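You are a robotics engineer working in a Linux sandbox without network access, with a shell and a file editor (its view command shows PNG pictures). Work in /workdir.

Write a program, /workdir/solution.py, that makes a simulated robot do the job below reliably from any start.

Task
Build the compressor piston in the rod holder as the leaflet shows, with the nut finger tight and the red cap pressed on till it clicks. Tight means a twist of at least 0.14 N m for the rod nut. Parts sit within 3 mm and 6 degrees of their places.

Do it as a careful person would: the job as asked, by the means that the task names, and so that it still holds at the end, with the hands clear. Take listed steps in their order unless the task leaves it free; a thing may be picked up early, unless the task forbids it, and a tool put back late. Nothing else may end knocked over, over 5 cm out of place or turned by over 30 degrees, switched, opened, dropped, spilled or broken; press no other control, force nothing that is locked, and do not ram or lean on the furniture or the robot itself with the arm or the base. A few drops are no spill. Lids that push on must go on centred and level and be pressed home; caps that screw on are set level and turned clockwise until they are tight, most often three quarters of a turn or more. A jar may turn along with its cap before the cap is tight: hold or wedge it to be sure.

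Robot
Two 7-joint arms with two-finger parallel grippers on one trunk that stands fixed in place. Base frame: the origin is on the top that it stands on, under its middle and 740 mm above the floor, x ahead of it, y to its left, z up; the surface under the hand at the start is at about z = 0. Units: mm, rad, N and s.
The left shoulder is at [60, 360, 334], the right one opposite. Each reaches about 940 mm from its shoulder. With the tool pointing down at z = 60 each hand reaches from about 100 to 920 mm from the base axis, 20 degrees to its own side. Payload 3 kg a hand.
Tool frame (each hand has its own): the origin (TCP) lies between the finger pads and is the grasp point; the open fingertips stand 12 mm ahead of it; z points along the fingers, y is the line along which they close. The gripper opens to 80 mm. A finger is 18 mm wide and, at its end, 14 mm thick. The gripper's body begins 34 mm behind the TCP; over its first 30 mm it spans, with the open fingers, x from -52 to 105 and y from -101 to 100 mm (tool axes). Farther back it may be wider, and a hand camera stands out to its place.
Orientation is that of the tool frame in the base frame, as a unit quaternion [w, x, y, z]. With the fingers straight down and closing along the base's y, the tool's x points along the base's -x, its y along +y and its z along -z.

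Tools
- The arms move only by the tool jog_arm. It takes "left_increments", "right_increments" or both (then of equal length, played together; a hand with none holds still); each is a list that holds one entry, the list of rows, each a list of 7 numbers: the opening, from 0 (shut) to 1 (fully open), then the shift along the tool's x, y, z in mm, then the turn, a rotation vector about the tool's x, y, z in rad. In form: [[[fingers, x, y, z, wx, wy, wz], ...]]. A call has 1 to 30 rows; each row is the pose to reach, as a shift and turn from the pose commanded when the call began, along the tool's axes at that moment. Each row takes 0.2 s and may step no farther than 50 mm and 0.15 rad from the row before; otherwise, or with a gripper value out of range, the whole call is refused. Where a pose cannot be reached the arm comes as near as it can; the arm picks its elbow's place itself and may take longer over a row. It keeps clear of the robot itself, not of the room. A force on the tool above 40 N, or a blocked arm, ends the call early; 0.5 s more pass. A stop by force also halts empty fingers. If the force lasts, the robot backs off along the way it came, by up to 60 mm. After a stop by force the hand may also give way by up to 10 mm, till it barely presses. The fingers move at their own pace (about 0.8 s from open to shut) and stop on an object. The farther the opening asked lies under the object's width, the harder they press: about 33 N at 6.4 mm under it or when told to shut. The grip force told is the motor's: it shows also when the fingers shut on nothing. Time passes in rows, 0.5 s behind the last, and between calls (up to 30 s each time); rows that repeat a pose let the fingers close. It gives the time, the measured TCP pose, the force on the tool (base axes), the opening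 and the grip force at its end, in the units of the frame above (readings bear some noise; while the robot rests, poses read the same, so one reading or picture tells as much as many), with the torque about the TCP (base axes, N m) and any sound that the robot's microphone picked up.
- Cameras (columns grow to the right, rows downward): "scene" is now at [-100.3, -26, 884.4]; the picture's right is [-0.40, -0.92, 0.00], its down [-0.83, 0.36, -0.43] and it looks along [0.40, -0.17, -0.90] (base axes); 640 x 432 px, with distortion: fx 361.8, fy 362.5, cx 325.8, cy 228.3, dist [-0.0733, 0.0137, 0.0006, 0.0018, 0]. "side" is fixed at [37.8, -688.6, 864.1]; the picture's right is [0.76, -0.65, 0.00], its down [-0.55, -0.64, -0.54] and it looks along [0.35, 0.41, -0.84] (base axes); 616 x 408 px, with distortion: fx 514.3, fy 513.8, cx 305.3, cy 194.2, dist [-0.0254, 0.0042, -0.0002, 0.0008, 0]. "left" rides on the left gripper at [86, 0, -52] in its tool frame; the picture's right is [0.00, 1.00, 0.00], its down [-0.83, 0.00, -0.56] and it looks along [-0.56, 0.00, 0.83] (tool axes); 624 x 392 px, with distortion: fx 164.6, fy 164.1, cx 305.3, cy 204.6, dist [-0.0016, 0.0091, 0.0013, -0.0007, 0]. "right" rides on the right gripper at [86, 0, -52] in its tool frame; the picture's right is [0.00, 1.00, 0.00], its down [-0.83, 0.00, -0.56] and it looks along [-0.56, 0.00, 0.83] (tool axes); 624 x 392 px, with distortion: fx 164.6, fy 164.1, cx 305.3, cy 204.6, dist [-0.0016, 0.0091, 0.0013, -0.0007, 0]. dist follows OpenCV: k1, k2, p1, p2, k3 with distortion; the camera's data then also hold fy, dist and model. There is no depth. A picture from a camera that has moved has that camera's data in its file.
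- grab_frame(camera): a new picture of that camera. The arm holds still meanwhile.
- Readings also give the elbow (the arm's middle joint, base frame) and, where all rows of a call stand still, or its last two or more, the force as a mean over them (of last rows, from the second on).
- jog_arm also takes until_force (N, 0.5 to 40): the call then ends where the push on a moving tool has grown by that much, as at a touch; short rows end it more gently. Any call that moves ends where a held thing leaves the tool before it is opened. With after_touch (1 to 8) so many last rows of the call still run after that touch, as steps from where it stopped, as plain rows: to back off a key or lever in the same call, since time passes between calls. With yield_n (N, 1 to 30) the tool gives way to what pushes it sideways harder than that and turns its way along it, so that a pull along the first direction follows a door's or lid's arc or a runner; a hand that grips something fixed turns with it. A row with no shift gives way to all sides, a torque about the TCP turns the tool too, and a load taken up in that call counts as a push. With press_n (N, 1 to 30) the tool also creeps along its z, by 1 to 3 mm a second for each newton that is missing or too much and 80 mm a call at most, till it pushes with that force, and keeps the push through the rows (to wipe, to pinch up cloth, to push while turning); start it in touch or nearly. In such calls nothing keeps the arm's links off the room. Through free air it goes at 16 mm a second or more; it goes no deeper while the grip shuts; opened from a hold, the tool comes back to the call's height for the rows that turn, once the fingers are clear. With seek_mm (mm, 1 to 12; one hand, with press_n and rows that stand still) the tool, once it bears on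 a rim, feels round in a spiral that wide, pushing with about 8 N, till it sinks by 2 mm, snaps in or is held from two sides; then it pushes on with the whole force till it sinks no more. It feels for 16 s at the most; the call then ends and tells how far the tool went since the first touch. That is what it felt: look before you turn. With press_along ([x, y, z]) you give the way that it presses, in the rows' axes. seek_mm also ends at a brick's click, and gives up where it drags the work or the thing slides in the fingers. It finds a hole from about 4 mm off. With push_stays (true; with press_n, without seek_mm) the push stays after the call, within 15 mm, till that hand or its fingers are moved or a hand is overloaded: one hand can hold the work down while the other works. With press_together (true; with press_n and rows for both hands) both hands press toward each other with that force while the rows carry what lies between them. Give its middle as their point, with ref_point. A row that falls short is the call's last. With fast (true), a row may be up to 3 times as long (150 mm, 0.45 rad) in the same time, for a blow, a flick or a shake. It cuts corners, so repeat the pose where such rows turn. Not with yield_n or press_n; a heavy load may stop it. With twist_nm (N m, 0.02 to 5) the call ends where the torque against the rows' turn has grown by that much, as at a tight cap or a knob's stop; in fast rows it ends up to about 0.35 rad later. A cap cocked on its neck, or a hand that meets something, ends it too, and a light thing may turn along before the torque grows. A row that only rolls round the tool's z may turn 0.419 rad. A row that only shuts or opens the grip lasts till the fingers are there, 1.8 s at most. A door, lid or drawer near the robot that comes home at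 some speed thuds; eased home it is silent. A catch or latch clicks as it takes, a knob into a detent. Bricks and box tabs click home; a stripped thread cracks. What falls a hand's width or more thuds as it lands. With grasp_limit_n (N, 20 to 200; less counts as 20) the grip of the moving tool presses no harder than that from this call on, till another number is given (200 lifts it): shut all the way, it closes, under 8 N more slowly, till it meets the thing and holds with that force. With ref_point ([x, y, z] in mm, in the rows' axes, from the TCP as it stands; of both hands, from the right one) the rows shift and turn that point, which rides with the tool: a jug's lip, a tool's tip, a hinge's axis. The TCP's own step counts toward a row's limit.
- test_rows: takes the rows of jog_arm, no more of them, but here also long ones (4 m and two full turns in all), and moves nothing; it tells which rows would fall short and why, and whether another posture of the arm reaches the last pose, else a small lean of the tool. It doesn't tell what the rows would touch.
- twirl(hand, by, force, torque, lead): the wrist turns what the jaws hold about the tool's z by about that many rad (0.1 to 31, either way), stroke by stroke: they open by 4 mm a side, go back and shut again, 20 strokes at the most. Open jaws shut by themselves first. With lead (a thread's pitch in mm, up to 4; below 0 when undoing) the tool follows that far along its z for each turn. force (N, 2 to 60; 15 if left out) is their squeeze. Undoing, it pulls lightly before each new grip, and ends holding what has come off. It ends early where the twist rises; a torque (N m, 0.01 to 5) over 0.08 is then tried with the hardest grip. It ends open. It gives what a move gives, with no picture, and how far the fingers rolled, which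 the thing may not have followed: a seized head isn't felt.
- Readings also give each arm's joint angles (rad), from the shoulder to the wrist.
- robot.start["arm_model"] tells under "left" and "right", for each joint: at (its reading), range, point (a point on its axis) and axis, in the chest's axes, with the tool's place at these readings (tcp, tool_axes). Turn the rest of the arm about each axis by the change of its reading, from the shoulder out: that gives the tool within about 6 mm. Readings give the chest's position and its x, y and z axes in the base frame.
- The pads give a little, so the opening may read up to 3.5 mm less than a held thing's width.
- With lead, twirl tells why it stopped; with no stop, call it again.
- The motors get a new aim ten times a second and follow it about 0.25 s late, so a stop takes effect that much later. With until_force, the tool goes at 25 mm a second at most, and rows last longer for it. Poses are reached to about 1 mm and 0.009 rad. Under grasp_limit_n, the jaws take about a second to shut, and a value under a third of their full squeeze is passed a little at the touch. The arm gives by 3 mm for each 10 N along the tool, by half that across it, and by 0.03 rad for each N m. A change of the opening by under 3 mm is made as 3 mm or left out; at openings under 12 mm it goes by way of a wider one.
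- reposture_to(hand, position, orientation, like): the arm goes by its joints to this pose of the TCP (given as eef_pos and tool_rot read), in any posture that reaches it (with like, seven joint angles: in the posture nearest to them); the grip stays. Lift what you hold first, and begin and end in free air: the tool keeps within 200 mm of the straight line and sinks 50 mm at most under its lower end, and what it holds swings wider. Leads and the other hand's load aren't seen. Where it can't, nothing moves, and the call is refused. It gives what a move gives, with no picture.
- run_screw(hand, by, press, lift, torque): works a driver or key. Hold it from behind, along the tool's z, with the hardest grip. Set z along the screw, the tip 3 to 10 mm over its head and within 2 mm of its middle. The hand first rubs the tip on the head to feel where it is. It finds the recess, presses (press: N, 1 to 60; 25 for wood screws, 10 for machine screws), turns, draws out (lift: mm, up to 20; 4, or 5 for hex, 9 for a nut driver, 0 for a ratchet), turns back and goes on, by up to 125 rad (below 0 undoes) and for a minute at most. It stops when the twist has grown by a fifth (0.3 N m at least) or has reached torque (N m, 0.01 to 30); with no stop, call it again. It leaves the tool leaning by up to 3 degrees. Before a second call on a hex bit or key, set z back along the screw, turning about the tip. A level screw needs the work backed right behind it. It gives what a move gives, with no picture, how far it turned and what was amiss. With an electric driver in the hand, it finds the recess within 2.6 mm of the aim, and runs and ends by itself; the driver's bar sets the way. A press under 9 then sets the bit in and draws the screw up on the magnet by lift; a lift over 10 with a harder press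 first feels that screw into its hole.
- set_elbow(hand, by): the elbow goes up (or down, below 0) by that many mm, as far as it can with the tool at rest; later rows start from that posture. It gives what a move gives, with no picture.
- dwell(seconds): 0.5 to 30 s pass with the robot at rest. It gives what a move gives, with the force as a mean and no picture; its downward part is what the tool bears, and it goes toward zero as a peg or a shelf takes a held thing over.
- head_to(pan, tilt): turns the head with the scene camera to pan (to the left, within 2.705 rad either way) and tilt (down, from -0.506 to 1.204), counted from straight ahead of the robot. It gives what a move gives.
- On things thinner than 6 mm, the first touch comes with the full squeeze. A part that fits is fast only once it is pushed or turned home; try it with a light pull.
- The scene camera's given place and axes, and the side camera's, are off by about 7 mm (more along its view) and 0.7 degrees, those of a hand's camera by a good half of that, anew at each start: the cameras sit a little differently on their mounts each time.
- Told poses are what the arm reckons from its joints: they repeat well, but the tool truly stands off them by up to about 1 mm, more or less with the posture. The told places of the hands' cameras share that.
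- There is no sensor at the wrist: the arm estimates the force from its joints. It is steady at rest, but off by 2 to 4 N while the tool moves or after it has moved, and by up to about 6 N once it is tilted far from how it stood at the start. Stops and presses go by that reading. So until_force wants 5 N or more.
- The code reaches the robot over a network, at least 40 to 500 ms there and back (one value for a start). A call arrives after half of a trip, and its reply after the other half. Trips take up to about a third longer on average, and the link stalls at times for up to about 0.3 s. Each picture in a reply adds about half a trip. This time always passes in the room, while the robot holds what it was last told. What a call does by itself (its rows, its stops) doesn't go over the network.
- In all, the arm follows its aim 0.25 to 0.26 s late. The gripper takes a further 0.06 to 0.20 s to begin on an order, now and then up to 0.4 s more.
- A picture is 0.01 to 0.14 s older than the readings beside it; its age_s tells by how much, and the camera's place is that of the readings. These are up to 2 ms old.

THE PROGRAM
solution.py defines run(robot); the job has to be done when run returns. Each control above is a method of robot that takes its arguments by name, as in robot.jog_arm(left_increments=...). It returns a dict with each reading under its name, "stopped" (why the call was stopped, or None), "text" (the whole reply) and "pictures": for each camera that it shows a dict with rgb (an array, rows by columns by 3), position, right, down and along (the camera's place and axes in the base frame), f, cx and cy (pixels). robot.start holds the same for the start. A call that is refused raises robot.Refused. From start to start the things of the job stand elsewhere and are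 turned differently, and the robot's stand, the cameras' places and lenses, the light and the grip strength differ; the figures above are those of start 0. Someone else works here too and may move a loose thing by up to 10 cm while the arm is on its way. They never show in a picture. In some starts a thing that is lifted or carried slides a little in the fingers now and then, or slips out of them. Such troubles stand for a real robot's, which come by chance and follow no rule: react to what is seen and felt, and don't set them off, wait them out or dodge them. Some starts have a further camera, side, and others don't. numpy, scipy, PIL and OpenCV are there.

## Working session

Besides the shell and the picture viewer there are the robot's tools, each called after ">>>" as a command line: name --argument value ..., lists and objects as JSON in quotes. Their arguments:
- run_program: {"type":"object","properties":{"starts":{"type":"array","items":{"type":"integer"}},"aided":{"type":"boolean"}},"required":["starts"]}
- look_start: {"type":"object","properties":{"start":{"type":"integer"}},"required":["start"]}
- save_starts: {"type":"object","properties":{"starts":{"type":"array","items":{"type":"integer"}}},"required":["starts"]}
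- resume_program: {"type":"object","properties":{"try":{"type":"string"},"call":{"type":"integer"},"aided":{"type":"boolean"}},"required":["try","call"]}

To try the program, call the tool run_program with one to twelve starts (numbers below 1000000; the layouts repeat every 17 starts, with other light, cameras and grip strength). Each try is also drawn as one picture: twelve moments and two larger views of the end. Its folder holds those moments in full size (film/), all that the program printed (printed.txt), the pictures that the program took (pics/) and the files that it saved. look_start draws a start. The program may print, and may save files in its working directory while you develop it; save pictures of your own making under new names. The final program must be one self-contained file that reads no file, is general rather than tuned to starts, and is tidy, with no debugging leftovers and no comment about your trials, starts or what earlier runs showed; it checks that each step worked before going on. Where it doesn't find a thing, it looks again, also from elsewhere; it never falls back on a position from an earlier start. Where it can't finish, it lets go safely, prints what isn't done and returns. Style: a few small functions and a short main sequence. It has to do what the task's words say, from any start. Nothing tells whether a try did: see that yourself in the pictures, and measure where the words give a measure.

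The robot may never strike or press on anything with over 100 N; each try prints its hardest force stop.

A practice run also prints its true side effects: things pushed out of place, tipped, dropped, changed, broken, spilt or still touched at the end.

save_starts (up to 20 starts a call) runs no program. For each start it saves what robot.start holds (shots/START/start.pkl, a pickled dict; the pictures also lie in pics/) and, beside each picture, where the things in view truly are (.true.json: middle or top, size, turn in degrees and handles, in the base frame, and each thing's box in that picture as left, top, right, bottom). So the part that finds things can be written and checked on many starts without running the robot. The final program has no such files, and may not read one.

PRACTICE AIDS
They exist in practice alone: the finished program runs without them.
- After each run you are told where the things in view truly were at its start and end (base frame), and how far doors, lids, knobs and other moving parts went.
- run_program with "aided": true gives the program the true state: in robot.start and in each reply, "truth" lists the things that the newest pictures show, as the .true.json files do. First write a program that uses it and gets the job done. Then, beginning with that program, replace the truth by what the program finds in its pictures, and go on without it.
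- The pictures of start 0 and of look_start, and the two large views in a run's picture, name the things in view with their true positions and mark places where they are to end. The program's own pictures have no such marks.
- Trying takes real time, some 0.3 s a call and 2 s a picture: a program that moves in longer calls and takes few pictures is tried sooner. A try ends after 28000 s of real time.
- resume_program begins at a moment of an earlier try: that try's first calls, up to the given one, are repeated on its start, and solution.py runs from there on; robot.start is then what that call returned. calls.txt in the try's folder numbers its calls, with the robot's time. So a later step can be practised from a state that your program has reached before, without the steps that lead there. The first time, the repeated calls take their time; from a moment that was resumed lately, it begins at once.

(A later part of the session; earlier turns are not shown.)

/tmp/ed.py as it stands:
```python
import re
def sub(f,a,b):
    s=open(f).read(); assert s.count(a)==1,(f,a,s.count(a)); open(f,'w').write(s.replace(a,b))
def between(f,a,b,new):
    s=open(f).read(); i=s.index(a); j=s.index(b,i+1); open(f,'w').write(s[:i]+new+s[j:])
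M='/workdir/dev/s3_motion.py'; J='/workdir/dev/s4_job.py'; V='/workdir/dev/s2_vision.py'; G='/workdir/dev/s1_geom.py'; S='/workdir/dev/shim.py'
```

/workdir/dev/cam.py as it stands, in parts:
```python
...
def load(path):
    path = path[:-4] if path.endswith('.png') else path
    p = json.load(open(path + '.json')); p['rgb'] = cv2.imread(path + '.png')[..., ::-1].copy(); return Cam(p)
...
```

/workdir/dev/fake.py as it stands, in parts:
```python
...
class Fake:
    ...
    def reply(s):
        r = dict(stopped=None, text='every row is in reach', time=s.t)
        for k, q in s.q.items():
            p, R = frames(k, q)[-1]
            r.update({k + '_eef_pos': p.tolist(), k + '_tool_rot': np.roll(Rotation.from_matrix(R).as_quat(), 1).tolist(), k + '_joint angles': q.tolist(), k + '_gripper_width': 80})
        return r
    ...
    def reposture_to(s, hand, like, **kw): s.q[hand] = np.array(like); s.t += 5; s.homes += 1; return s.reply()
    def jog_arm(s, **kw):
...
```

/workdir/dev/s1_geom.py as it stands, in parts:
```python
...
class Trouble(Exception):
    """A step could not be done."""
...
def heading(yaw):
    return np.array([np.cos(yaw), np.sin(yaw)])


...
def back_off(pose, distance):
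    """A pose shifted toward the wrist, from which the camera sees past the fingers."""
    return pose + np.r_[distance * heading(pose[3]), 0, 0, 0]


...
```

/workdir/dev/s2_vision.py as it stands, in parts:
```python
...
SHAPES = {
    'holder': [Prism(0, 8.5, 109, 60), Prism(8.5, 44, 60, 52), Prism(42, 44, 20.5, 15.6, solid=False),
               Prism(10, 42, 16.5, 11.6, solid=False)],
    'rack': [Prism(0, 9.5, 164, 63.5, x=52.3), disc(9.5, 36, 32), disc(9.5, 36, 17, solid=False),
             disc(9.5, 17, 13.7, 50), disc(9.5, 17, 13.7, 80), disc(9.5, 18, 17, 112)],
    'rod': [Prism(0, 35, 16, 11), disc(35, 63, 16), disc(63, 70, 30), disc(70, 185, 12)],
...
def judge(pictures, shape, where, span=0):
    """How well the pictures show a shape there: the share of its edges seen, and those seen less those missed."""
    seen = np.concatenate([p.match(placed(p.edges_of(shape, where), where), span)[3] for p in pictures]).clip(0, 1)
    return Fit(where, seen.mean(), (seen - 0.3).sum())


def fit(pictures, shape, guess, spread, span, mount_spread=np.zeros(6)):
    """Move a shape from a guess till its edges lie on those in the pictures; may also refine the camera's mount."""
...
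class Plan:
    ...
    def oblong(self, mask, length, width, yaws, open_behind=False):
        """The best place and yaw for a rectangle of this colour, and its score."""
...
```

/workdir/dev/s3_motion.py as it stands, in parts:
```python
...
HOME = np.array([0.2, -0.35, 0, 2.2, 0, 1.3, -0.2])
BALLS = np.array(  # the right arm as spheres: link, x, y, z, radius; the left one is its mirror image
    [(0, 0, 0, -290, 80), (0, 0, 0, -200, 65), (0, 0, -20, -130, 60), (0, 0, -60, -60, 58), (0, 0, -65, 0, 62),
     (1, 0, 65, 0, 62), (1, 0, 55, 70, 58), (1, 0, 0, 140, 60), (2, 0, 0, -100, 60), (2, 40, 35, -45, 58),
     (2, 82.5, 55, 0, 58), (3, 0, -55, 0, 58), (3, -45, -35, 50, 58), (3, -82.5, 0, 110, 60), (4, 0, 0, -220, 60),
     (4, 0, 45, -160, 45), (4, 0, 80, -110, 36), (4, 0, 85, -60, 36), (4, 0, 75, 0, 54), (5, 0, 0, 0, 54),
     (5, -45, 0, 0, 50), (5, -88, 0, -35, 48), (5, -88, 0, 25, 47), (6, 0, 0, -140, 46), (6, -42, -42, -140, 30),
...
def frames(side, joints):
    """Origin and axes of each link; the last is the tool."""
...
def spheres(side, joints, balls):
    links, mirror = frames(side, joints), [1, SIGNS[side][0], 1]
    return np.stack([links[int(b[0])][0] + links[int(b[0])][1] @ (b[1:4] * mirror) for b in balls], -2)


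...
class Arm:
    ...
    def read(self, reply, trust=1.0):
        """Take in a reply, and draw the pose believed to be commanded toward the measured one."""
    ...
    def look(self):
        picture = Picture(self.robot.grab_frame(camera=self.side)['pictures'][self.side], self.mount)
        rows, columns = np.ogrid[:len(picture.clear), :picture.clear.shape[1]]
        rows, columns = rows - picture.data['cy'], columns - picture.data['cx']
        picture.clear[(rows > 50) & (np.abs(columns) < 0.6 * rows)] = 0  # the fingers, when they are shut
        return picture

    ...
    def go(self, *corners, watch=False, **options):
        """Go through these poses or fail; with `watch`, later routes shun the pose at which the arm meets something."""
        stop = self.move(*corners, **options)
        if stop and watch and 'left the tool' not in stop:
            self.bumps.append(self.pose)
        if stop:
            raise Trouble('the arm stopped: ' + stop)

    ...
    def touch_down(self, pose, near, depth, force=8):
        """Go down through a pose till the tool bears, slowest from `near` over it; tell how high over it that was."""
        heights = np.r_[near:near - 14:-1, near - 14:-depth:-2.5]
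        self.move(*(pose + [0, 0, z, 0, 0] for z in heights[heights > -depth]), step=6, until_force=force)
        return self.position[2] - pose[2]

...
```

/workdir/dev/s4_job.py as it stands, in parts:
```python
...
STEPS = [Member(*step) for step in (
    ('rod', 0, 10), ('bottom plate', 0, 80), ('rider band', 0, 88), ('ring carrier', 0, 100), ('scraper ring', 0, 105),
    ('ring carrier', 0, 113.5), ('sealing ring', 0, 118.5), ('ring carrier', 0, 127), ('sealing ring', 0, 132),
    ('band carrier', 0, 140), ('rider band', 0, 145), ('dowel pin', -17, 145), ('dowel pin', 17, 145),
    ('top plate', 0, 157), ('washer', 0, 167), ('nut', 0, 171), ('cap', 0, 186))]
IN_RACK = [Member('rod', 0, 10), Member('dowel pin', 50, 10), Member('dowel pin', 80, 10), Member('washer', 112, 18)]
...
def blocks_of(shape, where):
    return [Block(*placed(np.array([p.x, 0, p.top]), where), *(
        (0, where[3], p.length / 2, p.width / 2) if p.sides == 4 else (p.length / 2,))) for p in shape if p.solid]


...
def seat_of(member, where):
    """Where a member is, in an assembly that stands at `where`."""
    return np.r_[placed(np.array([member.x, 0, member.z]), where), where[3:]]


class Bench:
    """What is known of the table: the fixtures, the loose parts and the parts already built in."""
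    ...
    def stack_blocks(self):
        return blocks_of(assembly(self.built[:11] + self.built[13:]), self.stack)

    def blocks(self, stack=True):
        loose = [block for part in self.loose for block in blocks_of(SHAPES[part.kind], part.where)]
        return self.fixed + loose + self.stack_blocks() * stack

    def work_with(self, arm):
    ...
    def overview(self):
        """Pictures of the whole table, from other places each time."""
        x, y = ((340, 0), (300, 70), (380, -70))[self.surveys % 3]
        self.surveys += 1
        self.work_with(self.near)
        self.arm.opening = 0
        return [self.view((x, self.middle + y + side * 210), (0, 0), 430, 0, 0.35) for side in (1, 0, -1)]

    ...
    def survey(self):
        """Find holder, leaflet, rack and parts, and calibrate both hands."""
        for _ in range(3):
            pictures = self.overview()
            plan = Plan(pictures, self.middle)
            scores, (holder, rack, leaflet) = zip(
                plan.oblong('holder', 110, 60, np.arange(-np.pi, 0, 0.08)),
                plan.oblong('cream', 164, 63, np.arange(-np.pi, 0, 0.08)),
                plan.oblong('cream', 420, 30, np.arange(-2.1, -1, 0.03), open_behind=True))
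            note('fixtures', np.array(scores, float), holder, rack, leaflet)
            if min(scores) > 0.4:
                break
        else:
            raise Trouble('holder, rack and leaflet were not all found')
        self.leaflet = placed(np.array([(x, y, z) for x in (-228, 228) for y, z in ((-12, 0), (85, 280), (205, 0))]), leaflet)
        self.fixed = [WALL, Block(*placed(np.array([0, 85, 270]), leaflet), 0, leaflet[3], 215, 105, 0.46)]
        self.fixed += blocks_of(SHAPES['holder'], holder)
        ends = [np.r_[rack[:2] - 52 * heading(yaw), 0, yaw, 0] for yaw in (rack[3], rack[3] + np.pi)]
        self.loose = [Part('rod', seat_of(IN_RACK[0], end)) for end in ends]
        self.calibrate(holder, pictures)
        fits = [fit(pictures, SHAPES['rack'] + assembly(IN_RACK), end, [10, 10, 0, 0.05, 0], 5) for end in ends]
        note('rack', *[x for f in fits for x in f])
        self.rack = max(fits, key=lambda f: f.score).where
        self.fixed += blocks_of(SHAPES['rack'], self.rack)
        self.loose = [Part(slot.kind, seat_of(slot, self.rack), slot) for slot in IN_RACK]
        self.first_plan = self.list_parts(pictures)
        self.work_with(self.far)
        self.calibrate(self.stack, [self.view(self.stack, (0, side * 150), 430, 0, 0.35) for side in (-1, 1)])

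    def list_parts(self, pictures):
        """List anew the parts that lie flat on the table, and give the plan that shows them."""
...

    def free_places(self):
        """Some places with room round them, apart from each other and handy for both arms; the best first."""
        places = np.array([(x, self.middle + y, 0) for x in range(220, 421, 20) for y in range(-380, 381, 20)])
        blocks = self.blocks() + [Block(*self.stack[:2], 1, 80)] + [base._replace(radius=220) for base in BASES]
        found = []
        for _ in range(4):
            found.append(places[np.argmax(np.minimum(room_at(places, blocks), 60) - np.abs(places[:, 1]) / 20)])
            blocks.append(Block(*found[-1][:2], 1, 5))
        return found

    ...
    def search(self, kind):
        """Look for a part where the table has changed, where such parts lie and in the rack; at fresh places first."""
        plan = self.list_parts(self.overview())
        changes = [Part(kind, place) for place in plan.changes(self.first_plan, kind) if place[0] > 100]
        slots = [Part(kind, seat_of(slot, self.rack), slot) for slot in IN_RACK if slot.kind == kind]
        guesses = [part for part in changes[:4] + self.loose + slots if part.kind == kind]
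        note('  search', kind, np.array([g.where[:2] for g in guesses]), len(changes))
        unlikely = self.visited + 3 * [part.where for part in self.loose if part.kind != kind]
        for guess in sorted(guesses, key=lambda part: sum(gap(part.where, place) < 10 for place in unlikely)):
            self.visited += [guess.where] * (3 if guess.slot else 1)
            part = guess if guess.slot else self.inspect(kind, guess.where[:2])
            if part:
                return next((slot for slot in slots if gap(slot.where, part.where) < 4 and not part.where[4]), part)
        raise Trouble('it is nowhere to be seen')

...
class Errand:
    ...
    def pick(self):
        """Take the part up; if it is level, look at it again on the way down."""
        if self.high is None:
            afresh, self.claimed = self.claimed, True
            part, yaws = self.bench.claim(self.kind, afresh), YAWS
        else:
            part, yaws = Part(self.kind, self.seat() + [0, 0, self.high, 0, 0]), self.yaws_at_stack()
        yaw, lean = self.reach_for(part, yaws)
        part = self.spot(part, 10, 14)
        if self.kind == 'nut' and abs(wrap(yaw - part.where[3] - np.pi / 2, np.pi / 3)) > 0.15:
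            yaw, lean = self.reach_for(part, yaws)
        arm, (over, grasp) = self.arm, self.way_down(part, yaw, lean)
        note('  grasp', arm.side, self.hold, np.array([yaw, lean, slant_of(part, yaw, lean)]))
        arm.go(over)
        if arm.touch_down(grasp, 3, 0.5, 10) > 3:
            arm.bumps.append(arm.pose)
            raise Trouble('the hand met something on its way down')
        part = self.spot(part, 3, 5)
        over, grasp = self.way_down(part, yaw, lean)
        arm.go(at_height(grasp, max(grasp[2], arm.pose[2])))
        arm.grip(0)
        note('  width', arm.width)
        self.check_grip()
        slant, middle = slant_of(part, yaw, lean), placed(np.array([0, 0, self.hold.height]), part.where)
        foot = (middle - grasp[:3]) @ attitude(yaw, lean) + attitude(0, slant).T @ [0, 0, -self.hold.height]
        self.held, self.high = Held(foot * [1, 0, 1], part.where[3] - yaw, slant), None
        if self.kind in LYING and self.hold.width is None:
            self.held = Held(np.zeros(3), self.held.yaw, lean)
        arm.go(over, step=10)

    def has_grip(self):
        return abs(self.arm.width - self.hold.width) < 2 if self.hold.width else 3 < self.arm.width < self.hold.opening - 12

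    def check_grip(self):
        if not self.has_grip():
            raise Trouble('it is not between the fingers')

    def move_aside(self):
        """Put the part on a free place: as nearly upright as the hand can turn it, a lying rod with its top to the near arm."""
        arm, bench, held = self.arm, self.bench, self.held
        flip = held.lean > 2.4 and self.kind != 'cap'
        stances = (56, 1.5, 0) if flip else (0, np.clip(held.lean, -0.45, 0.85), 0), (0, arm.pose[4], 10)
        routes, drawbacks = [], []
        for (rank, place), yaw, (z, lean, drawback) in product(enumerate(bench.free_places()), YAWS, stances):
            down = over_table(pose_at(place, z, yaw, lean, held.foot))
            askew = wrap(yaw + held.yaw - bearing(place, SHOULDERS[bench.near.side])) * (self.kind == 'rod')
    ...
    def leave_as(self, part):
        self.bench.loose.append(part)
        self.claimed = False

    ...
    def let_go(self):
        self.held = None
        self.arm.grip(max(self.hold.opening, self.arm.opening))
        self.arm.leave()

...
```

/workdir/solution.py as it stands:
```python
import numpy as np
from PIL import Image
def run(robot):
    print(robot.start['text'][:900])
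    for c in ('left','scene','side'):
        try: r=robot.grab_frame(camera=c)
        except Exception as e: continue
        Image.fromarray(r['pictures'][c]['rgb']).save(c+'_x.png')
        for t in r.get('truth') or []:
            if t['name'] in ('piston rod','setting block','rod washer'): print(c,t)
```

```bash
cd /workdir; python - <<'E'
exec(open('/tmp/ed.py').read())
sub(J,"""        return self.fixed + loose + self.stack_blocks() * stack
""","""        rack = [] if self.rack is None else blocks_of(SHAPES['rack'], self.rack)
        return self.fixed + rack + loose + self.stack_blocks() * stack
""")
sub(J,"""        self.fixed += blocks_of(SHAPES['rack'], self.rack)
""","")
sub(J,"""    def free_places(self):""","""    def follow_rack(self, pictures, plan):
        \"\"\"Find the rack anew, in case it has been moved, and with it the parts that stand in it.\"\"\"
        score, middle = plan.oblong('cream', 164, 63, self.rack[3] + np.arange(-1, 1, 0.08))
        if score > 0.3:
            found = fit(pictures, SHAPES['rack'], back_off(middle, -52), [10, 10, 0, 0.05, 0], 5)
            note('  rack', score, found.where - self.rack, found.share)
            self.rack = found.where if found.share > 0.25 else self.rack
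        self.loose = [part._replace(where=seat_of(part.slot, self.rack)) if part.slot else part for part in self.loose]

    def free_places(self):""")
sub(J,"""        plan = self.list_parts(self.overview())
""","""        pictures = self.overview()
        plan = self.list_parts(pictures)
        self.follow_rack(pictures, plan)
""")
sub(J,"""        ends = [np.r_[rack[:2] - 52 * heading(yaw), 0, yaw, 0] for yaw in (rack[3], rack[3] + np.pi)]
""","""        ends = [back_off(rack + [0, 0, 0, flip, 0], -52) for flip in (0, np.pi)]
""")
sub(G,'''"""A pose shifted toward the wrist, from which the camera sees past the fingers."""''','''"""A pose shifted along its yaw: for the tool, toward the wrist, from where the camera sees past the fingers."""''')
sub(J,"""        arm.go(over, step=10)

    def has_grip""","""        arm.go(over, step=10)
        if part.slot:
            self.check_rack(part, grasp)

    def check_rack(self, part, grasp):
        \"\"\"A part may jam in the rack and take it along; then both are set down again.\"\"\"
        arm, picture = self.arm, self.arm.look()
        down, up = (judge([picture], SHAPES['rack'], self.bench.rack + [0, 0, z, 0, 0], 6) for z in (0, arm.pose[2] - grasp[2]))
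        note('  lifted', down.share, up.share)
        if up.share > down.share:
            arm.touch_down(grasp, 8, 0.5)
            arm.bumps.append(arm.pose)
            self.leave_as(part)
            self.let_go()
            raise Trouble('the rack came up with it')

    def has_grip""")
E
cat > dev/t25.py <<'E'
import sys, json, glob, numpy as np
from PIL import Image
src=''.join(open('/workdir/dev/%s.py'%n).read() for n in ('s1_geom','s2_vision','s3_motion','s4_job'))
exec(src)
def note(*a): print(*[np.round(x,2).tolist() if isinstance(x,(np.ndarray,float,np.floating)) else x for x in a])
def pic(d,n):
    j=json.load(open(f'{d}/pics/{n:03d}_left.json')); j['rgb']=np.array(Image.open(f'{d}/pics/{n:03d}_left.png').convert('RGB'))
    class R:
        def grab_frame(s,camera): return {'pictures':{camera:j}}
    a=Arm.__new__(Arm); a.robot=R(); a.side='left'; a.mount=np.zeros(6); return a.look()
d='/workdir/runs/055_start1005'
b=Bench([None,None],220)
b.overview=lambda:[pic(d,n) for n in (7,11,14)]
b.work_with=b.view=lambda *a:None
b.calibrate=lambda h,*a:setattr(b,'stack',np.array([360,220,0,-np.pi/2,0]))
b.survey(); r0=b.rack.copy(); print(r0)
ns=sorted(int(f.split('/')[-1].split('_')[0]) for f in glob.glob(d+'/pics/*_left.json'))
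hi=[n for n in ns if n>100 and json.load(open(f'{d}/pics/{n:03d}_left.json'))['position'][2]>410]
print(hi[:40])
for k,built in ((0,1),(3,11),(6,11),(21,14),(24,14),(27,14)):
    b.rack=r0.copy(); b.built=STEPS[:built]; b.loose=[]
    P=[pic(d,n) for n in hi[k:k+3]]; print(hi[k:k+3])
    plan=b.list_parts(P); b.follow_rack(P,plan); print('->',b.rack.round(2), seat_of(IN_RACK[3],b.rack).round(1))
E
dev/py dev/t25.py | grep -v loose
```

```text
fixtures [0.88, 0.68, 0.65] [354.0, 226.0, 0.0, -1.54, 0.0] [538.0, 408.0, 0.0, -1.14, 0.0] [478.0, -22.0, 0.0, -1.41, 0.0]
rack [517.99, 456.72, 0.0, -1.16, 0.0] 0.43 213.2 [558.89, 361.54, 0.0, 1.98, 0.0] 0.24 -99.18
[517.98802741 456.71658822   0.          -1.16447717   0.        ]
[134, 138, 141, 485, 488, 491, 520, 523, 526, 583, 586, 589, 640, 643, 646, 684, 687, 690, 816, 819, 822, 831, 834, 837, 896, 899, 902, 950, 953, 956, 1016, 1019, 1022, 1079, 1082, 1085, 1122, 1125, 1128, 1187]
[134, 138, 141]
  rack 0.6200000047683716 [-81.92, -140.95, 0.0, -0.24, 0.0] 0.43
-> [436.07 315.77   0.    -1.4    0.  ] [454.7 205.3  18.   -1.4   0. ]
[485, 488, 491]
  rack 0.75 [-81.34, -139.48, 0.0, -0.25, 0.0] 0.55
-> [436.65 317.24   0.    -1.42   0.  ] [453.8 206.6  18.   -1.4   0. ]
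[520, 523, 526]
  rack 0.7599999904632568 [-81.78, -139.77, 0.0, -0.25, 0.0] 0.53
-> [436.21 316.95   0.    -1.42   0.  ] [453.4 206.3  18.   -1.4   0. ]
[831, 834, 837]
  rack 0.7400000095367432 [-81.91, -138.97, 0.0, -0.26, 0.0] 0.53
-> [436.08 317.74   0.    -1.42   0.  ] [452.9 207.   18.   -1.4   0. ]
[896, 899, 902]
  rack 0.7599999904632568 [-82.11, -139.3, 0.0, -0.26, 0.0] 0.51
-> [435.87 317.42   0.    -1.42   0.  ] [452.7 206.7  18.   -1.4   0. ]
[950, 953, 956]
  rack 0.7200000286102295 [-82.7, -139.26, 0.0, -0.25, 0.0] 0.47
-> [435.29 317.46   0.    -1.42   0.  ] [452.3 206.8  18.   -1.4   0. ]
```

```bash
cd /workdir; dev/mk
```

```text
1421 solution.py
```

>>> run_program --starts '[1005,218,221,226]' --aided true

```text
start 1005: the program ran to its end; ended at 1048 s after 499 calls; force stops 0; side effects: none; picture: runs/059_start1005/film.png
truly, at the start (base frame, mm): piston rod middle [523.0, 451.0, 103.0], turned -66.0 degrees; bottom plate middle [380.0, 328.0, 10.0], turned -102.0 degrees; rider band middle [206.0, -77.0, 6.0], turned -112.0 degrees; ring carrier middle [241.0, 226.0, 7.0], turned -102.0 degrees; scraper ring middle [326.0, -24.0, 4.0], turned -79.0 degrees; ring carrier middle [176.0, 441.0, 7.0], turned -83.0 degrees; sealing ring middle [284.0, 139.0, 4.0], turned -86.0 degrees; ring carrier middle [222.0, 529.0, 7.0], turned -73.0 degrees; sealing ring middle [153.0, 35.0, 4.0], turned -103.0 degrees; band carrier middle [358.0, 406.0, 9.0], turned -82.0 degrees; rider band middle [354.0, -129.0, 6.0], turned -109.0 degrees; dowel pin middle [543.0, 405.0, 21.0], turned -66.0 degrees; dowel pin middle [555.0, 378.0, 21.0], turned -66.0 degrees; top plate middle [337.0, 564.0, 5.0], turned -111.0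 degrees; rod washer middle [569.0, 348.0, 20.0], turned -66.0 degrees; rod nut middle [344.0, 64.0, 6.0], turned -81.0 degrees
truly, at the end (base frame, mm): piston rod middle [360.0, 220.0, 103.0], turned -89.0 degrees; bottom plate middle [360.0, 220.0, 90.0], turned 109.0 degrees; rider band middle [360.0, 220.0, 94.0], turned -112.0 degrees; ring carrier middle [360.0, 220.0, 107.0], turned -57.0 degrees; scraper ring middle [360.0, 220.0, 109.0], turned -34.0 degrees; ring carrier middle [360.0, 220.0, 133.0], turned 172.0 degrees; sealing ring middle [360.0, 220.0, 122.0], turned -56.0 degrees; ring carrier middle [360.0, 220.0, 120.0], turned -178.0 degrees; sealing ring middle [361.0, 221.0, 136.0], turned -104.0 degrees; band carrier middle [360.0, 220.0, 149.0], turned -88.0 degrees; rider band middle [360.0, 220.0, 151.0], turned -95.0 degrees; dowel pin middle [361.0, 204.0, 155.0], turned 84.0 degrees; dowel pin middle [360.0, 237.0, 155.0], turned -125.0 degrees; top plate middle [360.0, 220.0, 162.0], turned 92.0 degrees; rod washer middle [360.0, 220.0, 169.0], turned -165.0 degrees; rod nut middle [360.0, 220.0, 177.0], turned -26.0 degrees
The piston is built.
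robot time 1047.5 calls 499 cpu 30

start 218: the program ran to its end; ended at 1293 s after 625 calls; force stops 0; side effects: cp cap is still touched; picture: runs/059_start218/film.png
truly, at the start (base frame, mm): piston rod middle [488.0, 76.0, 103.0], turned -94.0 degrees; bottom plate middle [231.0, -169.0, 10.0], turned -68.0 degrees; rider band middle [222.0, -479.0, 6.0], turned -120.0 degrees; ring carrier middle [243.0, -68.0, 7.0], turned -101.0 degrees; scraper ring middle [397.0, -393.0, 4.0], turned -106.0 degrees; ring carrier middle [136.0, -66.0, 7.0], turned -80.0 degrees; sealing ring middle [192.0, -260.0, 4.0], turned -71.0 degrees; ring carrier middle [212.0, 50.0, 7.0], turned -59.0 degrees; sealing ring middle [300.0, -370.0, 4.0], turned -69.0 degrees; band carrier middle [338.0, 9.0, 9.0], turned -60.0 degrees; rider band middle [396.0, -490.0, 6.0], turned -99.0 degrees; dowel pin middle [485.0, 26.0, 21.0], turned -94.0 degrees; dowel pin middle [483.0, -4.0, 21.0], turned -94.0 degrees; top plate middle [306.0, 146.0, 5.0], turned -109.0 degrees; rod washer middle [481.0, -36.0, 20.0], turned -94.0 degrees; rod nut middle [294.0, -225.0, 6.0], turned -84.0 degrees
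truly, at the end (base frame, mm): piston rod middle [360.0, -180.0, 103.0], turned -92.0 degrees; bottom plate middle [360.0, -180.0, 90.0], turned -117.0 degrees; rider band middle [360.0, -180.0, 151.0], turned -49.0 degrees; ring carrier middle [360.0, -180.0, 107.0], turned -120.0 degrees; scraper ring middle [361.0, -180.0, 109.0], turned -5.0 degrees; ring carrier middle [360.0, -180.0, 120.0], turned -84.0 degrees; sealing ring middle [360.0, -180.0, 136.0], turned -90.0 degrees; ring carrier middle [360.0, -180.0, 133.0], turned -78.0 degrees; sealing ring middle [360.0, -180.0, 122.0], turned -58.0 degrees; band carrier middle [360.0, -180.0, 149.0], turned -94.0 degrees; rider band middle [360.0, -180.0, 94.0], turned 3.0 degrees; dowel pin middle [359.0, -196.0, 155.0], turned -54.0 degrees; dowel pin middle [361.0, -164.0, 156.0], turned 116.0 degrees; top plate middle [360.0, -180.0, 162.0], turned 88.0 degrees; rod washer middle [360.0, -180.0, 169.0], turned -113.0 degrees; rod nut middle [360.0, -180.0, 177.0], turned -112.0 degrees
cap: the hand finds no way there
cap: the hand finds no way there
cap: the hand finds no way there
cap: the hand finds no way there
cap: the hand finds no way there
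cap: the hand finds no way there
cap: the hand finds no way there
cap: the hand finds no way there
cap: the hand finds no way there
cap: the hand finds no way there
cap: the hand finds no way there
cap: the hand finds no way there
cap: the hand finds no way there
cap: the hand finds no way there
cap: the hand finds no way there
cap: the hand finds no way there
cap: the hand finds no way there
cap: the hand finds no way there
cap: the hand finds no way there
cap: the hand finds no way there
Stopped: the hand finds no way there. Not built in: cap.
robot time 1292.7 calls 584 cpu 42

start 221: the program ran to its end; ended at 1090 s after 495 calls; force stops 0; side effects: none; picture: runs/059_start221/film.png
truly, at the start (base frame, mm): piston rod middle [528.0, 51.0, 103.0], turned -88.0 degrees; bottom plate middle [250.0, -138.0, 10.0], turned -68.0 degrees; rider band middle [255.0, -507.0, 6.0], turned -111.0 degrees; ring carrier middle [222.0, -47.0, 7.0], turned -96.0 degrees; scraper ring middle [389.0, -435.0, 4.0], turned -71.0 degrees; ring carrier middle [178.0, 35.0, 7.0], turned -78.0 degrees; sealing ring middle [179.0, -260.0, 4.0], turned -81.0 degrees; ring carrier middle [282.0, 39.0, 7.0], turned -114.0 degrees; sealing ring middle [213.0, -360.0, 4.0], turned -95.0 degrees; band carrier middle [369.0, 21.0, 9.0], turned -79.0 degrees; rider band middle [390.0, -526.0, 6.0], turned -98.0 degrees; dowel pin middle [529.0, 1.0, 21.0], turned -88.0 degrees; dowel pin middle [531.0, -29.0, 21.0], turned -88.0 degrees; top plate middle [336.0, 162.0, 5.0], turned -111.0 degrees; rod washer middle [532.0, -61.0, 20.0], turned -88.0 degrees; rod nut middle [269.0, -215.0, 6.0], turned -104.0 degrees
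truly, at the end (base frame, mm): piston rod middle [360.0, -180.0, 103.0], turned -90.0 degrees; bottom plate middle [360.0, -180.0, 90.0], turned -141.0 degrees; rider band middle [360.0, -179.0, 94.0], turned -34.0 degrees; ring carrier middle [360.0, -180.0, 107.0], turned -111.0 degrees; scraper ring middle [360.0, -180.0, 109.0], turned 67.0 degrees; ring carrier middle [360.0, -180.0, 133.0], turned -122.0 degrees; sealing ring middle [359.0, -180.0, 122.0], turned -79.0 degrees; ring carrier middle [360.0, -180.0, 120.0], turned -128.0 degrees; sealing ring middle [359.0, -180.0, 136.0], turned -93.0 degrees; band carrier middle [360.0, -180.0, 149.0], turned -88.0 degrees; rider band middle [359.0, -180.0, 151.0], turned 39.0 degrees; dowel pin middle [361.0, -197.0, 155.0], turned -39.0 degrees; dowel pin middle [359.0, -164.0, 155.0], turned 105.0 degrees; top plate middle [360.0, -180.0, 162.0], turned 94.0 degrees; rod washer middle [359.0, -180.0, 169.0], turned -100.0 degrees; rod nut middle [360.0, -180.0, 177.0], turned -120.0 degrees
The piston is built.
robot time 1089.8 calls 495 cpu 32

start 226: the program ran to its end; ended at 1431 s after 657 calls; force stops 0; side effects: none; picture: runs/059_start226/film.png
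truly, at the start (base frame, mm): piston rod middle [518.0, 31.0, 103.0], turned -98.0 degrees; bottom plate middle [218.0, -186.0, 10.0], turned -116.0 degrees; rider band middle [234.0, -510.0, 6.0], turned -72.0 degrees; ring carrier middle [186.0, -47.0, 7.0], turned -87.0 degrees; scraper ring middle [335.0, -392.0, 4.0], turned -62.0 degrees; ring carrier middle [248.0, 27.0, 7.0], turned -96.0 degrees; sealing ring middle [215.0, -302.0, 4.0], turned -79.0 degrees; ring carrier middle [213.0, 122.0, 7.0], turned -97.0 degrees; sealing ring middle [213.0, -426.0, 4.0], turned -96.0 degrees; band carrier middle [324.0, 33.0, 9.0], turned -100.0 degrees; rider band middle [414.0, -497.0, 6.0], turned -123.0 degrees; dowel pin middle [512.0, -19.0, 21.0], turned -98.0 degrees; dowel pin middle [508.0, -48.0, 21.0], turned -98.0 degrees; top plate middle [407.0, 136.0, 5.0], turned -114.0 degrees; rod washer middle [504.0, -80.0, 20.0], turned -98.0 degrees; rod nut middle [388.0, -272.0, 6.0], turned -89.0 degrees
truly, at the end (base frame, mm): piston rod middle [360.0, -180.0, 103.0], turned -91.0 degrees; bottom plate middle [360.0, -180.0, 90.0], turned -172.0 degrees; rider band middle [360.0, -180.0, 151.0], turned -13.0 degrees; ring carrier middle [360.0, -180.0, 107.0], turned -89.0 degrees; scraper ring middle [360.0, -180.0, 109.0], turned -16.0 degrees; ring carrier middle [360.0, -180.0, 120.0], turned -131.0 degrees; sealing ring middle [360.0, -180.0, 122.0], turned -64.0 degrees; ring carrier middle [360.0, -180.0, 133.0], turned -114.0 degrees; sealing ring middle [360.0, -180.0, 136.0], turned -50.0 degrees; band carrier middle [360.0, -180.0, 149.0], turned -93.0 degrees; rider band middle [360.0, -180.0, 94.0], turned 13.0 degrees; top plate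 middle [360.0, -180.0, 162.0], turned 88.0 degrees; rod washer middle [360.0, -180.0, 169.0], turned -117.0 degrees; rod nut middle [360.0, -180.0, 177.0], turned -95.0 degrees; thread cap middle [360.0, -180.0, 193.0], turned -51.0 degrees; leaflet middle [581.0, -380.0, 133.0], turned -95.0 degrees
bottom plate: the arm stopped: stopped in row 6 (right hand): the held thing left the tool; the commanded pose is now the measured one
ring carrier: the arm stopped: stopped in row 4 (right hand): the held thing left the tool; the commanded pose is now the measured one
nut: it is not where it was
The piston is built.
robot time 1431.2 calls 657 cpu 59
```

```bash
cd /workdir; grep -h "lifted\|  rack" runs/059*/log.txt; awk '/^STEP cap/{f=1} f' runs/059_start218/log.txt | cut -c1-260 | head -50
```

```text
  lifted 0.44 0.21
  lifted 0.54 0.16
  lifted 0.51 0.12
  lifted 0.32 0.19
  lifted 0.45 0.2
  lifted 0.34 0.11
  lifted 0.49 0.13
  lifted 0.36 0.19
  lifted 0.47 0.19
  lifted 0.36 0.07
  lifted 0.5 0.06
  lifted 0.43 0.16
  lifted 0.46 0.17
  rack 0.5600000023841858 [1.03, 0.39, 0.0, 0.0, 0.0] 0.53
  rack 0.6800000071525574 [-414.72, -349.73, 0.0, 0.13, 0.0] 0.11
  lifted 0.41 0.08
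  lifted 0.5 0.07
  lifted 0.36 0.17
  rack 0.6700000166893005 [0.24, 0.49, 0.0, -0.0, 0.0] 0.52
STEP cap 0 186
499 test_rows {} left hand would fall short: row 20, 21 (row 20: joint 2, 7 at its end (1 is at the shoulder); short by 24.0 mm and 2.827 rad; another posture of the arm reaches the last pose)
500 test_rows {} left hand would fall short: row 21, 22 (row 21: joint 2, 7 at its end (1 is at the shoulder); short by 24.0 mm and 2.81 rad; another posture of the arm reaches the last pose)
501 jog_arm l build_in/deliver/pick/reach_for/work_with/park/approach/go_home t 1158.9 p [328.9, -129.5, 398.9] w 15.5 F [0.6, -1.6, -2.6] q [0.61, -0.15, 0.59, 2.16, -0.74, 0.96, -1.53]   
502 reposture_to l build_in/deliver/pick/reach_for/work_with/park/approach/go_home t 1161.7 p [498.3, 271.9, 425.1] w 15.5 F [1.3, -1.3, -1.6] q [0.18, -0.35, 0.01, 2.2, 0.01, 1.3, -0.21] {'like': [0.2, -0.35, 0.0, 2.2, 0.0, 1.3, -0.2]}  
504 jog_arm l build_in/deliver/pick/reach_for/work_with/park/approach/go t 1166.5 p [297.3, 729.7, 432.4] w 15.5 F [1.2, -0.1, -0.9] q [-0.42, -0.44, -0.49, 2.21, -0.21, 1.33, -0.02]   
505 jog_arm r build_in/deliver/pick/reach_for/approach/go_home t 1167.7 p [299.1, -730.2, 429.6] w 35.5 F [-0.5, 1.0, 0.8] q [-0.4, -0.44, -0.5, 2.21, -0.21, 1.33, -0.02]   
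506 reposture_to r build_in/deliver/pick/reach_for/approach/go_home t 1170.5 p [497.9, -272.0, 424.7] w 35.5 F [-0.4, 0.8, 1.3] q [0.17, -0.35, 0.03, 2.21, 0.01, 1.29, -0.21] {'like': [0.2, -0.35, 0.0, 2.2, 0.0, 1.3, -0.2]}  
508 jog_arm r build_in/deliver/pick/reach_for/approach/go t 1175.8 p [446.3, -286.7, 320.8] w 35.5 F [-1.0, -0.1, 2.2] q [-0.05, -0.42, 0.03, 2.56, 0.58, 1.16, 1.15]   
509 jog_arm r build_in/deliver/pick/reach_for/approach/go t 1179.9 p [411.5, -296.0, 59.3] w 35.5 F [-1.3, 0.6, 1.4] q [-0.23, 0.18, 0.29, 2.84, 2.65, 0.71, 0.02]   
510 PIC build_in/deliver/pick/spot/look
  spot cap [416.83, -293.36, 0.0, 0.0, 0.0] 0.77 1.05
  grasp right Hold(leans=(0.45, 0.65, 0.85), point=(-6, 0, 11), height=5, opening=36, width=18.1) [-2.62, 0.85, 0.85]
511 jog_arm r build_in/deliver/pick/go t 1181.6 p [413.0, -295.1, 59.2] w 35.5 F [-1.5, 0.5, 1.2] q [-0.23, 0.18, 0.29, 2.84, 2.65, 0.7, 0.03]   
512 jog_arm r build_in/deliver/pick/touch_down t 1184.8 p [412.6, -295.3, 17.2] w 35.5 F [-0.2, 1.6, 2.0] q [-0.22, 0.36, 0.24, 2.78, 2.68, 0.8, -0.09] {'until_force': 10}  
513 PIC build_in/deliver/pick/spot/look
  spot cap [416.51, -294.01, 0.0, 0.0, 0.0] 0.69 0.72
514 jog_arm r build_in/deliver/pick/go t 1186.5 p [412.3, -296.5, 17.1] w 35.5 F [0.1, 1.4, 1.2] q [-0.23, 0.36, 0.24, 2.78, 2.67, 0.8, -0.09]   
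515 jog_arm r build_in/deliver/pick/grip t 1187.7 p [412.3, -296.5, 17.1] w 18.1 F [0.2, 1.5, 1.1] q [-0.23, 0.36, 0.24, 2.78, 2.68, 0.8, -0.09]   
  width 18.1
516 jog_arm r build_in/deliver/pick/go t 1189.7 p [412.3, -295.7, 58.0] w 18.1 F [0.5, -0.1, 0.3] q [-0.22, 0.18, 0.28, 2.84, 2.65, 0.71, 0.02]   
517 jog_arm r build_in/deliver/place/approach/leave t 1191.9 p [412.1, -295.9, 255.4] w 18.1 F [-0.3, 1.3, -0.2] q [0.13, -0.63, 0.19, 3.0, 1.9, 0.26, 1.15]   
518 test_rows {} right hand would fall short: row 14, 15, 16, 17, 18, 19, 20, 21, 22 (row 14: joint 5, 6 at its end (1 is at the shoulder); short by 6.0 mm and 2.094 rad; another posture of the arm reaches the last pose)
519 test_rows {} right hand would fall short: row 14, 15, 16, 17, 18, 19, 20, 21, 22, 23 (row 14: joint 5, 6 at its end (1 is at the shoulder); short by 6.0 mm and 2.094 rad; another posture of the arm reaches the last pose)
520 test_rows {} right hand would fall short: row 14, 15, 16, 17, 18, 19 (row 14: joint 5, 6 at its end (1 is at the shoulder); short by 6.0 mm and 2.112 rad; another posture of the arm reaches the last pose)
521 test_rows {} right hand would fall short: row 14, 15, 16, 17, 18, 19, 20 (row 14: joint 5, 6 at its end (1 is at the shoulder); short by 6.0 mm and 2.112 rad; another posture of the arm reaches the last pose)
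522 test_rows {} right hand would fall short: row 14, 15, 16, 17, 18, 19, 20, 21 (row 14: joint 5, 6 at its end (1 is at the shoulder); short by 6.0 mm and 2.112 rad; another posture of the arm reaches the last pose)
523 test_rows {} right hand would fall short: row 14, 15, 16, 17, 18, 19, 20, 21, 22, 23, 24 (row 14: joint 5, 6 at its end (1 is at the shoulder); short by 6.0 mm and 2.077 rad; another posture of the arm reaches the last pose)
524 jog_arm r build_in/deliver/place/approach/go_home t 1196.9 p [412.4, -296.0, 399.7] w 18.1 F [0.3, 0.9, -0.1] q [1.01, -0.87, -0.56, 2.55, 2.46, -0.57, 0.34]   
REFUSED reposture_to right {'like': [0.2, -0.35, 0.0, 2.2, 0.0, 1.3, -0.2]} it found no way there; nothing moved
TROUBLE the hand finds no way there
525 jog_arm r build_in/recover/grip t 1198.4 p [412.5, -296.1, 399.9] w 18.1 F [0.1, 0.8, -0.1] q [1.01, -0.87, -0.55, 2.55, 2.46, -0.57, 0.34]   
526 jog_arm r build_in/recover/move_aside/approach/go_home t 1199.8 p [412.5, -296.1, 399.9] w 18.1 F [0.2, 0.8, 0.0] q [1.01, -0.87, -0.55, 2.55, 2.46, -0.57, 0.34]   
REFUSED reposture_to right {'like': [0.2, -0.35, 0.0, 2.2, 0.0, 1.3, -0.2]} it found no way there; nothing moved
527 jog_arm r build_in/deliver/place/approach/go_home t 1201.6 p [412.5, -296.1, 399.9] w 18.1 F [0.2, 0.8, 0.0] q [1.01, -0.87, -0.55, 2.55, 2.46, -0.57, 0.34]   
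REFUSED reposture_to right {'like': [0.2, -0.35, 0.0, 2.2, 0.0, 1.3, -0.2]} it found no way there; nothing moved
TROUBLE the hand finds no way there
528 jog_arm r build_in/recover/grip t 1203.1 p [412.5, -296.1, 399.9] w 18.1 F [0.2, 0.9, 0.0] q [1.01, -0.87, -0.55, 2.55, 2.46, -0.57, 0.34]   
529 jog_arm r build_in/recover/move_aside/approach/go_home t 1204.5 p [412.5, -296.1, 399.9] w 18.1 F [0.2, 0.9, 0.1] q [1.01, -0.87, -0.55, 2.55, 2.46, -0.57, 0.34]   
REFUSED reposture_to right {'like': [0.2, -0.35, 0.0, 2.2, 0.0, 1.3, -0.2]} it found no way there; nothing moved
530 jog_arm r build_in/deliver/place/approach/go_home t 1206.3 p [412.0, -296.7, 400.1] w 18.1 F [0.1, 1.0, 0.9] q [1.01, -0.88, -0.56, 2.56, 2.46, -0.57, 0.34]   
REFUSED reposture_to right {'like': [0.2, -0.35, 0.0, 2.2, 0.0, 1.3, -0.2]} it found no way there; nothing moved
TROUBLE the hand finds no way there
531 jog_arm r build_in/recover/grip t 1207.8 p [412.0, -296.7, 400.2] w 18.1 F [0.1, 1.0, 0.8] q [1.01, -0.88, -0.56, 2.56, 2.46, -0.57, 0.34]   
532 jog_arm r build_in/recover/move_aside/approach/go_home t 1209.2 p [412.0, -296.8, 400.2] w 18.1 F [0.4, 0.6, 0.4] q [1.0, -0.87, -0.55, 2.56, 2.46, -0.57, 0.35]   
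REFUSED reposture_to right {'like': [0.2, -0.35, 0.0, 2.2, 0.0, 1.3, -0.2]} it found no way there; nothing moved
533 jog_arm r build_in/deliver/place/approach/go_home t 1211.0 p [412.0, -296.7, 400.2] w 18.1 F [0.5, 0.8, 0.5] q [1.0, -0.87, -0.55, 2.56, 2.46, -0.57, 0.35]   
REFUSED reposture_to right {'like': [0.2, -0.35, 0.0, 2.2, 0.0, 1.3, -0.2]} it found no way there; nothing moved
TROUBLE the hand finds no way there
534 jog_arm r build_in/recover/grip t 1212.7 p [412.2, -296.3, 400.1] w 18.1 F [0.7, 0.2, 0.4] q [1.0, -0.87, -0.55, 2.55, 2.46, -0.57, 0.35]   
```

```bash
cd /workdir; cat dev/s1_geom.py dev/s2_vision.py dev/s3_motion.py > solution.py; cat >> solution.py <<'E'

def rp(arm, q, like=True):
    place, axes = frames(arm.side, np.array(q))[-1]
    kw = dict(like=list(map(float,q))) if like else {}
    try:
        arm.read(arm.robot.reposture_to(hand=arm.side, position=place.tolist(), orientation=np.roll(Rotation.from_matrix(axes).as_quat(), 1).tolist(), **kw))
        print('ok', np.round(q,2), '->', arm.joints.round(2), arm.position, arm.reply['stopped'], arm.width); return True
    except arm.robot.Refused as e: print('refused', np.round(q,2), e); return False
def run(robot):
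    arm = Arm(robot, 'right'); arm.opening = 0; q = arm.joints.copy(); print(q, arm.pose)
    for s in np.linspace(0,1,6):
        j = q + s*(HOME-q); c = spheres('right', j, BALLS); print(round(s,1), frames('right', j)[-1][0].round(), (c[20:,2]-BALLS[20:,4]).min().round())
    for s in (1/3, 2/3, 1): rp(arm, q + s*(HOME-q))
E
```

```text
(no output)
```

>>> resume_program --try "059_start218" --call 524 --aided true

```text
start 218: the program ran to its end; ended at 1198 s after 3 calls; force stops 0; side effects: cp cap is still touched; picture: runs/060_start218/film.png
truly, at the start (base frame, mm): piston rod middle [488.0, 76.0, 103.0], turned -94.0 degrees; bottom plate middle [231.0, -169.0, 10.0], turned -68.0 degrees; rider band middle [222.0, -479.0, 6.0], turned -120.0 degrees; ring carrier middle [243.0, -68.0, 7.0], turned -101.0 degrees; scraper ring middle [397.0, -393.0, 4.0], turned -106.0 degrees; ring carrier middle [136.0, -66.0, 7.0], turned -80.0 degrees; sealing ring middle [192.0, -260.0, 4.0], turned -71.0 degrees; ring carrier middle [212.0, 50.0, 7.0], turned -59.0 degrees; sealing ring middle [300.0, -370.0, 4.0], turned -69.0 degrees; band carrier middle [338.0, 9.0, 9.0], turned -60.0 degrees; rider band middle [396.0, -490.0, 6.0], turned -99.0 degrees; dowel pin middle [485.0, 26.0, 21.0], turned -94.0 degrees; dowel pin middle [483.0, -4.0, 21.0], turned -94.0 degrees; top plate middle [306.0, 146.0, 5.0], turned -109.0 degrees; rod washer middle [481.0, -36.0, 20.0], turned -94.0 degrees; rod nut middle [294.0, -225.0, 6.0], turned -84.0 degrees
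truly, at the end (base frame, mm): piston rod middle [360.0, -180.0, 103.0], turned -92.0 degrees; bottom plate middle [360.0, -180.0, 90.0], turned -117.0 degrees; rider band middle [360.0, -180.0, 151.0], turned -49.0 degrees; ring carrier middle [360.0, -180.0, 107.0], turned -120.0 degrees; scraper ring middle [361.0, -180.0, 109.0], turned -5.0 degrees; ring carrier middle [360.0, -180.0, 120.0], turned -84.0 degrees; sealing ring middle [360.0, -180.0, 136.0], turned -90.0 degrees; ring carrier middle [360.0, -180.0, 133.0], turned -78.0 degrees; sealing ring middle [360.0, -180.0, 122.0], turned -58.0 degrees; band carrier middle [360.0, -180.0, 149.0], turned -94.0 degrees; rider band middle [360.0, -180.0, 94.0], turned 3.0 degrees; dowel pin middle [359.0, -196.0, 155.0], turned -54.0 degrees; dowel pin middle [361.0, -164.0, 156.0], turned 116.0 degrees; top plate middle [360.0, -180.0, 162.0], turned 88.0 degrees; rod washer middle [360.0, -180.0, 169.0], turned -113.0 degrees; rod nut middle [360.0, -180.0, 177.0], turned -112.0 degrees
[ 1.011 -0.874 -0.555  2.553  2.464 -0.574  0.339] [ 412.1        -296.1         399.5          -2.6153761     0.84763532]
0.0 [ 412. -296.  399.] 392.0
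0.2 [ 511. -305.  504.] 448.0
0.4 [ 546. -255.  585.] 492.0
0.6 [ 543. -192.  577.] 504.0
0.8 [ 525. -188.  499.] 480.0
1.0 [ 498. -271.  425.] 455.0
refused [ 0.74 -0.7  -0.37  2.44  1.64  0.05  0.16] it found no way there; nothing moved
refused [ 0.47 -0.52 -0.19  2.32  0.82  0.68 -0.02] it found no way there; nothing moved
refused [ 0.2  -0.35  0.    2.2   0.    1.3  -0.2 ] it found no way there; nothing moved
```

```bash
cd /workdir; python - <<'E'
s=open('solution.py').read()
s=s[:s.index('def run(robot):')]+'''
def run(robot):
    arm = Arm(robot, 'right'); arm.opening = 0
    for k in range(6):
        q = arm.joints; count = int(np.abs(HOME-q).sum()/0.05)+1
        places, axes = frames('right', np.linspace(q, HOME, count+1)[1:9])[-1]
        p0, a0 = frames('right', q)[-1]
        rows = np.c_[np.zeros(len(places)), (places-p0)@a0, Rotation.from_matrix(a0.T@axes).as_rotvec()]
        arm.read(robot.jog_arm(right_increments=[rows.tolist()])); print('jog', arm.joints.round(2), arm.position, arm.reply['stopped'])
        if rp(arm, HOME): break
'''
open('solution.py','w').write(s)
E
```

```text
(no output)
```

>>> resume_program --try "059_start218" --call 524 --aided true

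```text
start 218: the program ran to its end; ended at 1213 s after 12 calls; force stops 0; side effects: cp cap is still touched; picture: runs/061_start218/film.png
truly, at the start (base frame, mm): piston rod middle [488.0, 76.0, 103.0], turned -94.0 degrees; bottom plate middle [231.0, -169.0, 10.0], turned -68.0 degrees; rider band middle [222.0, -479.0, 6.0], turned -120.0 degrees; ring carrier middle [243.0, -68.0, 7.0], turned -101.0 degrees; scraper ring middle [397.0, -393.0, 4.0], turned -106.0 degrees; ring carrier middle [136.0, -66.0, 7.0], turned -80.0 degrees; sealing ring middle [192.0, -260.0, 4.0], turned -71.0 degrees; ring carrier middle [212.0, 50.0, 7.0], turned -59.0 degrees; sealing ring middle [300.0, -370.0, 4.0], turned -69.0 degrees; band carrier middle [338.0, 9.0, 9.0], turned -60.0 degrees; rider band middle [396.0, -490.0, 6.0], turned -99.0 degrees; dowel pin middle [485.0, 26.0, 21.0], turned -94.0 degrees; dowel pin middle [483.0, -4.0, 21.0], turned -94.0 degrees; top plate middle [306.0, 146.0, 5.0], turned -109.0 degrees; rod washer middle [481.0, -36.0, 20.0], turned -94.0 degrees; rod nut middle [294.0, -225.0, 6.0], turned -84.0 degrees
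truly, at the end (base frame, mm): piston rod middle [360.0, -180.0, 103.0], turned -92.0 degrees; bottom plate middle [360.0, -180.0, 90.0], turned -117.0 degrees; rider band middle [360.0, -180.0, 151.0], turned -49.0 degrees; ring carrier middle [360.0, -180.0, 107.0], turned -120.0 degrees; scraper ring middle [361.0, -180.0, 109.0], turned -5.0 degrees; ring carrier middle [360.0, -180.0, 120.0], turned -84.0 degrees; sealing ring middle [360.0, -180.0, 136.0], turned -90.0 degrees; ring carrier middle [360.0, -180.0, 133.0], turned -78.0 degrees; sealing ring middle [360.0, -180.0, 122.0], turned -58.0 degrees; band carrier middle [360.0, -180.0, 149.0], turned -94.0 degrees; rider band middle [360.0, -180.0, 94.0], turned 3.0 degrees; top plate middle [360.0, -180.0, 162.0], turned 88.0 degrees; rod washer middle [360.0, -180.0, 169.0], turned -113.0 degrees; rod nut middle [360.0, -180.0, 177.0], turned -112.0 degrees; thread cap middle [555.0, -280.0, 568.0], turned -90.0 degrees
jog [ 0.95 -0.84 -0.52  2.54  2.34 -0.46  0.3 ] [ 446.7 -304.7  426. ] None
refused [ 0.2  -0.35  0.    2.2   0.    1.3  -0.2 ] it found no way there; nothing moved
jog [ 0.91 -0.81 -0.49  2.51  2.21 -0.35  0.26] [ 476.8 -309.1  456.1] None
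refused [ 0.2  -0.35  0.    2.2   0.    1.3  -0.2 ] it found no way there; nothing moved
jog [ 0.85 -0.77 -0.45  2.48  2.1  -0.25  0.2 ] [ 500.9 -308.   487.4] None
refused [ 0.2  -0.35  0.    2.2   0.    1.3  -0.2 ] it found no way there; nothing moved
jog [ 0.83 -0.75 -0.44  2.45  1.98 -0.16  0.14] [ 519.9 -303.   517.8] None
refused [ 0.2  -0.35  0.    2.2   0.    1.3  -0.2 ] it found no way there; nothing moved
jog [ 0.84 -0.73 -0.44  2.42  1.9  -0.08  0.03] [ 533.6 -293.1  546. ] None
refused [ 0.2  -0.35  0.    2.2   0.    1.3  -0.2 ] it found no way there; nothing moved
jog [ 0.84 -0.72 -0.44  2.39  1.79 -0.01 -0.04] [ 543.8 -281.6  571.9] None
refused [ 0.2  -0.35  0.    2.2   0.    1.3  -0.2 ] it found no way there; nothing moved
```

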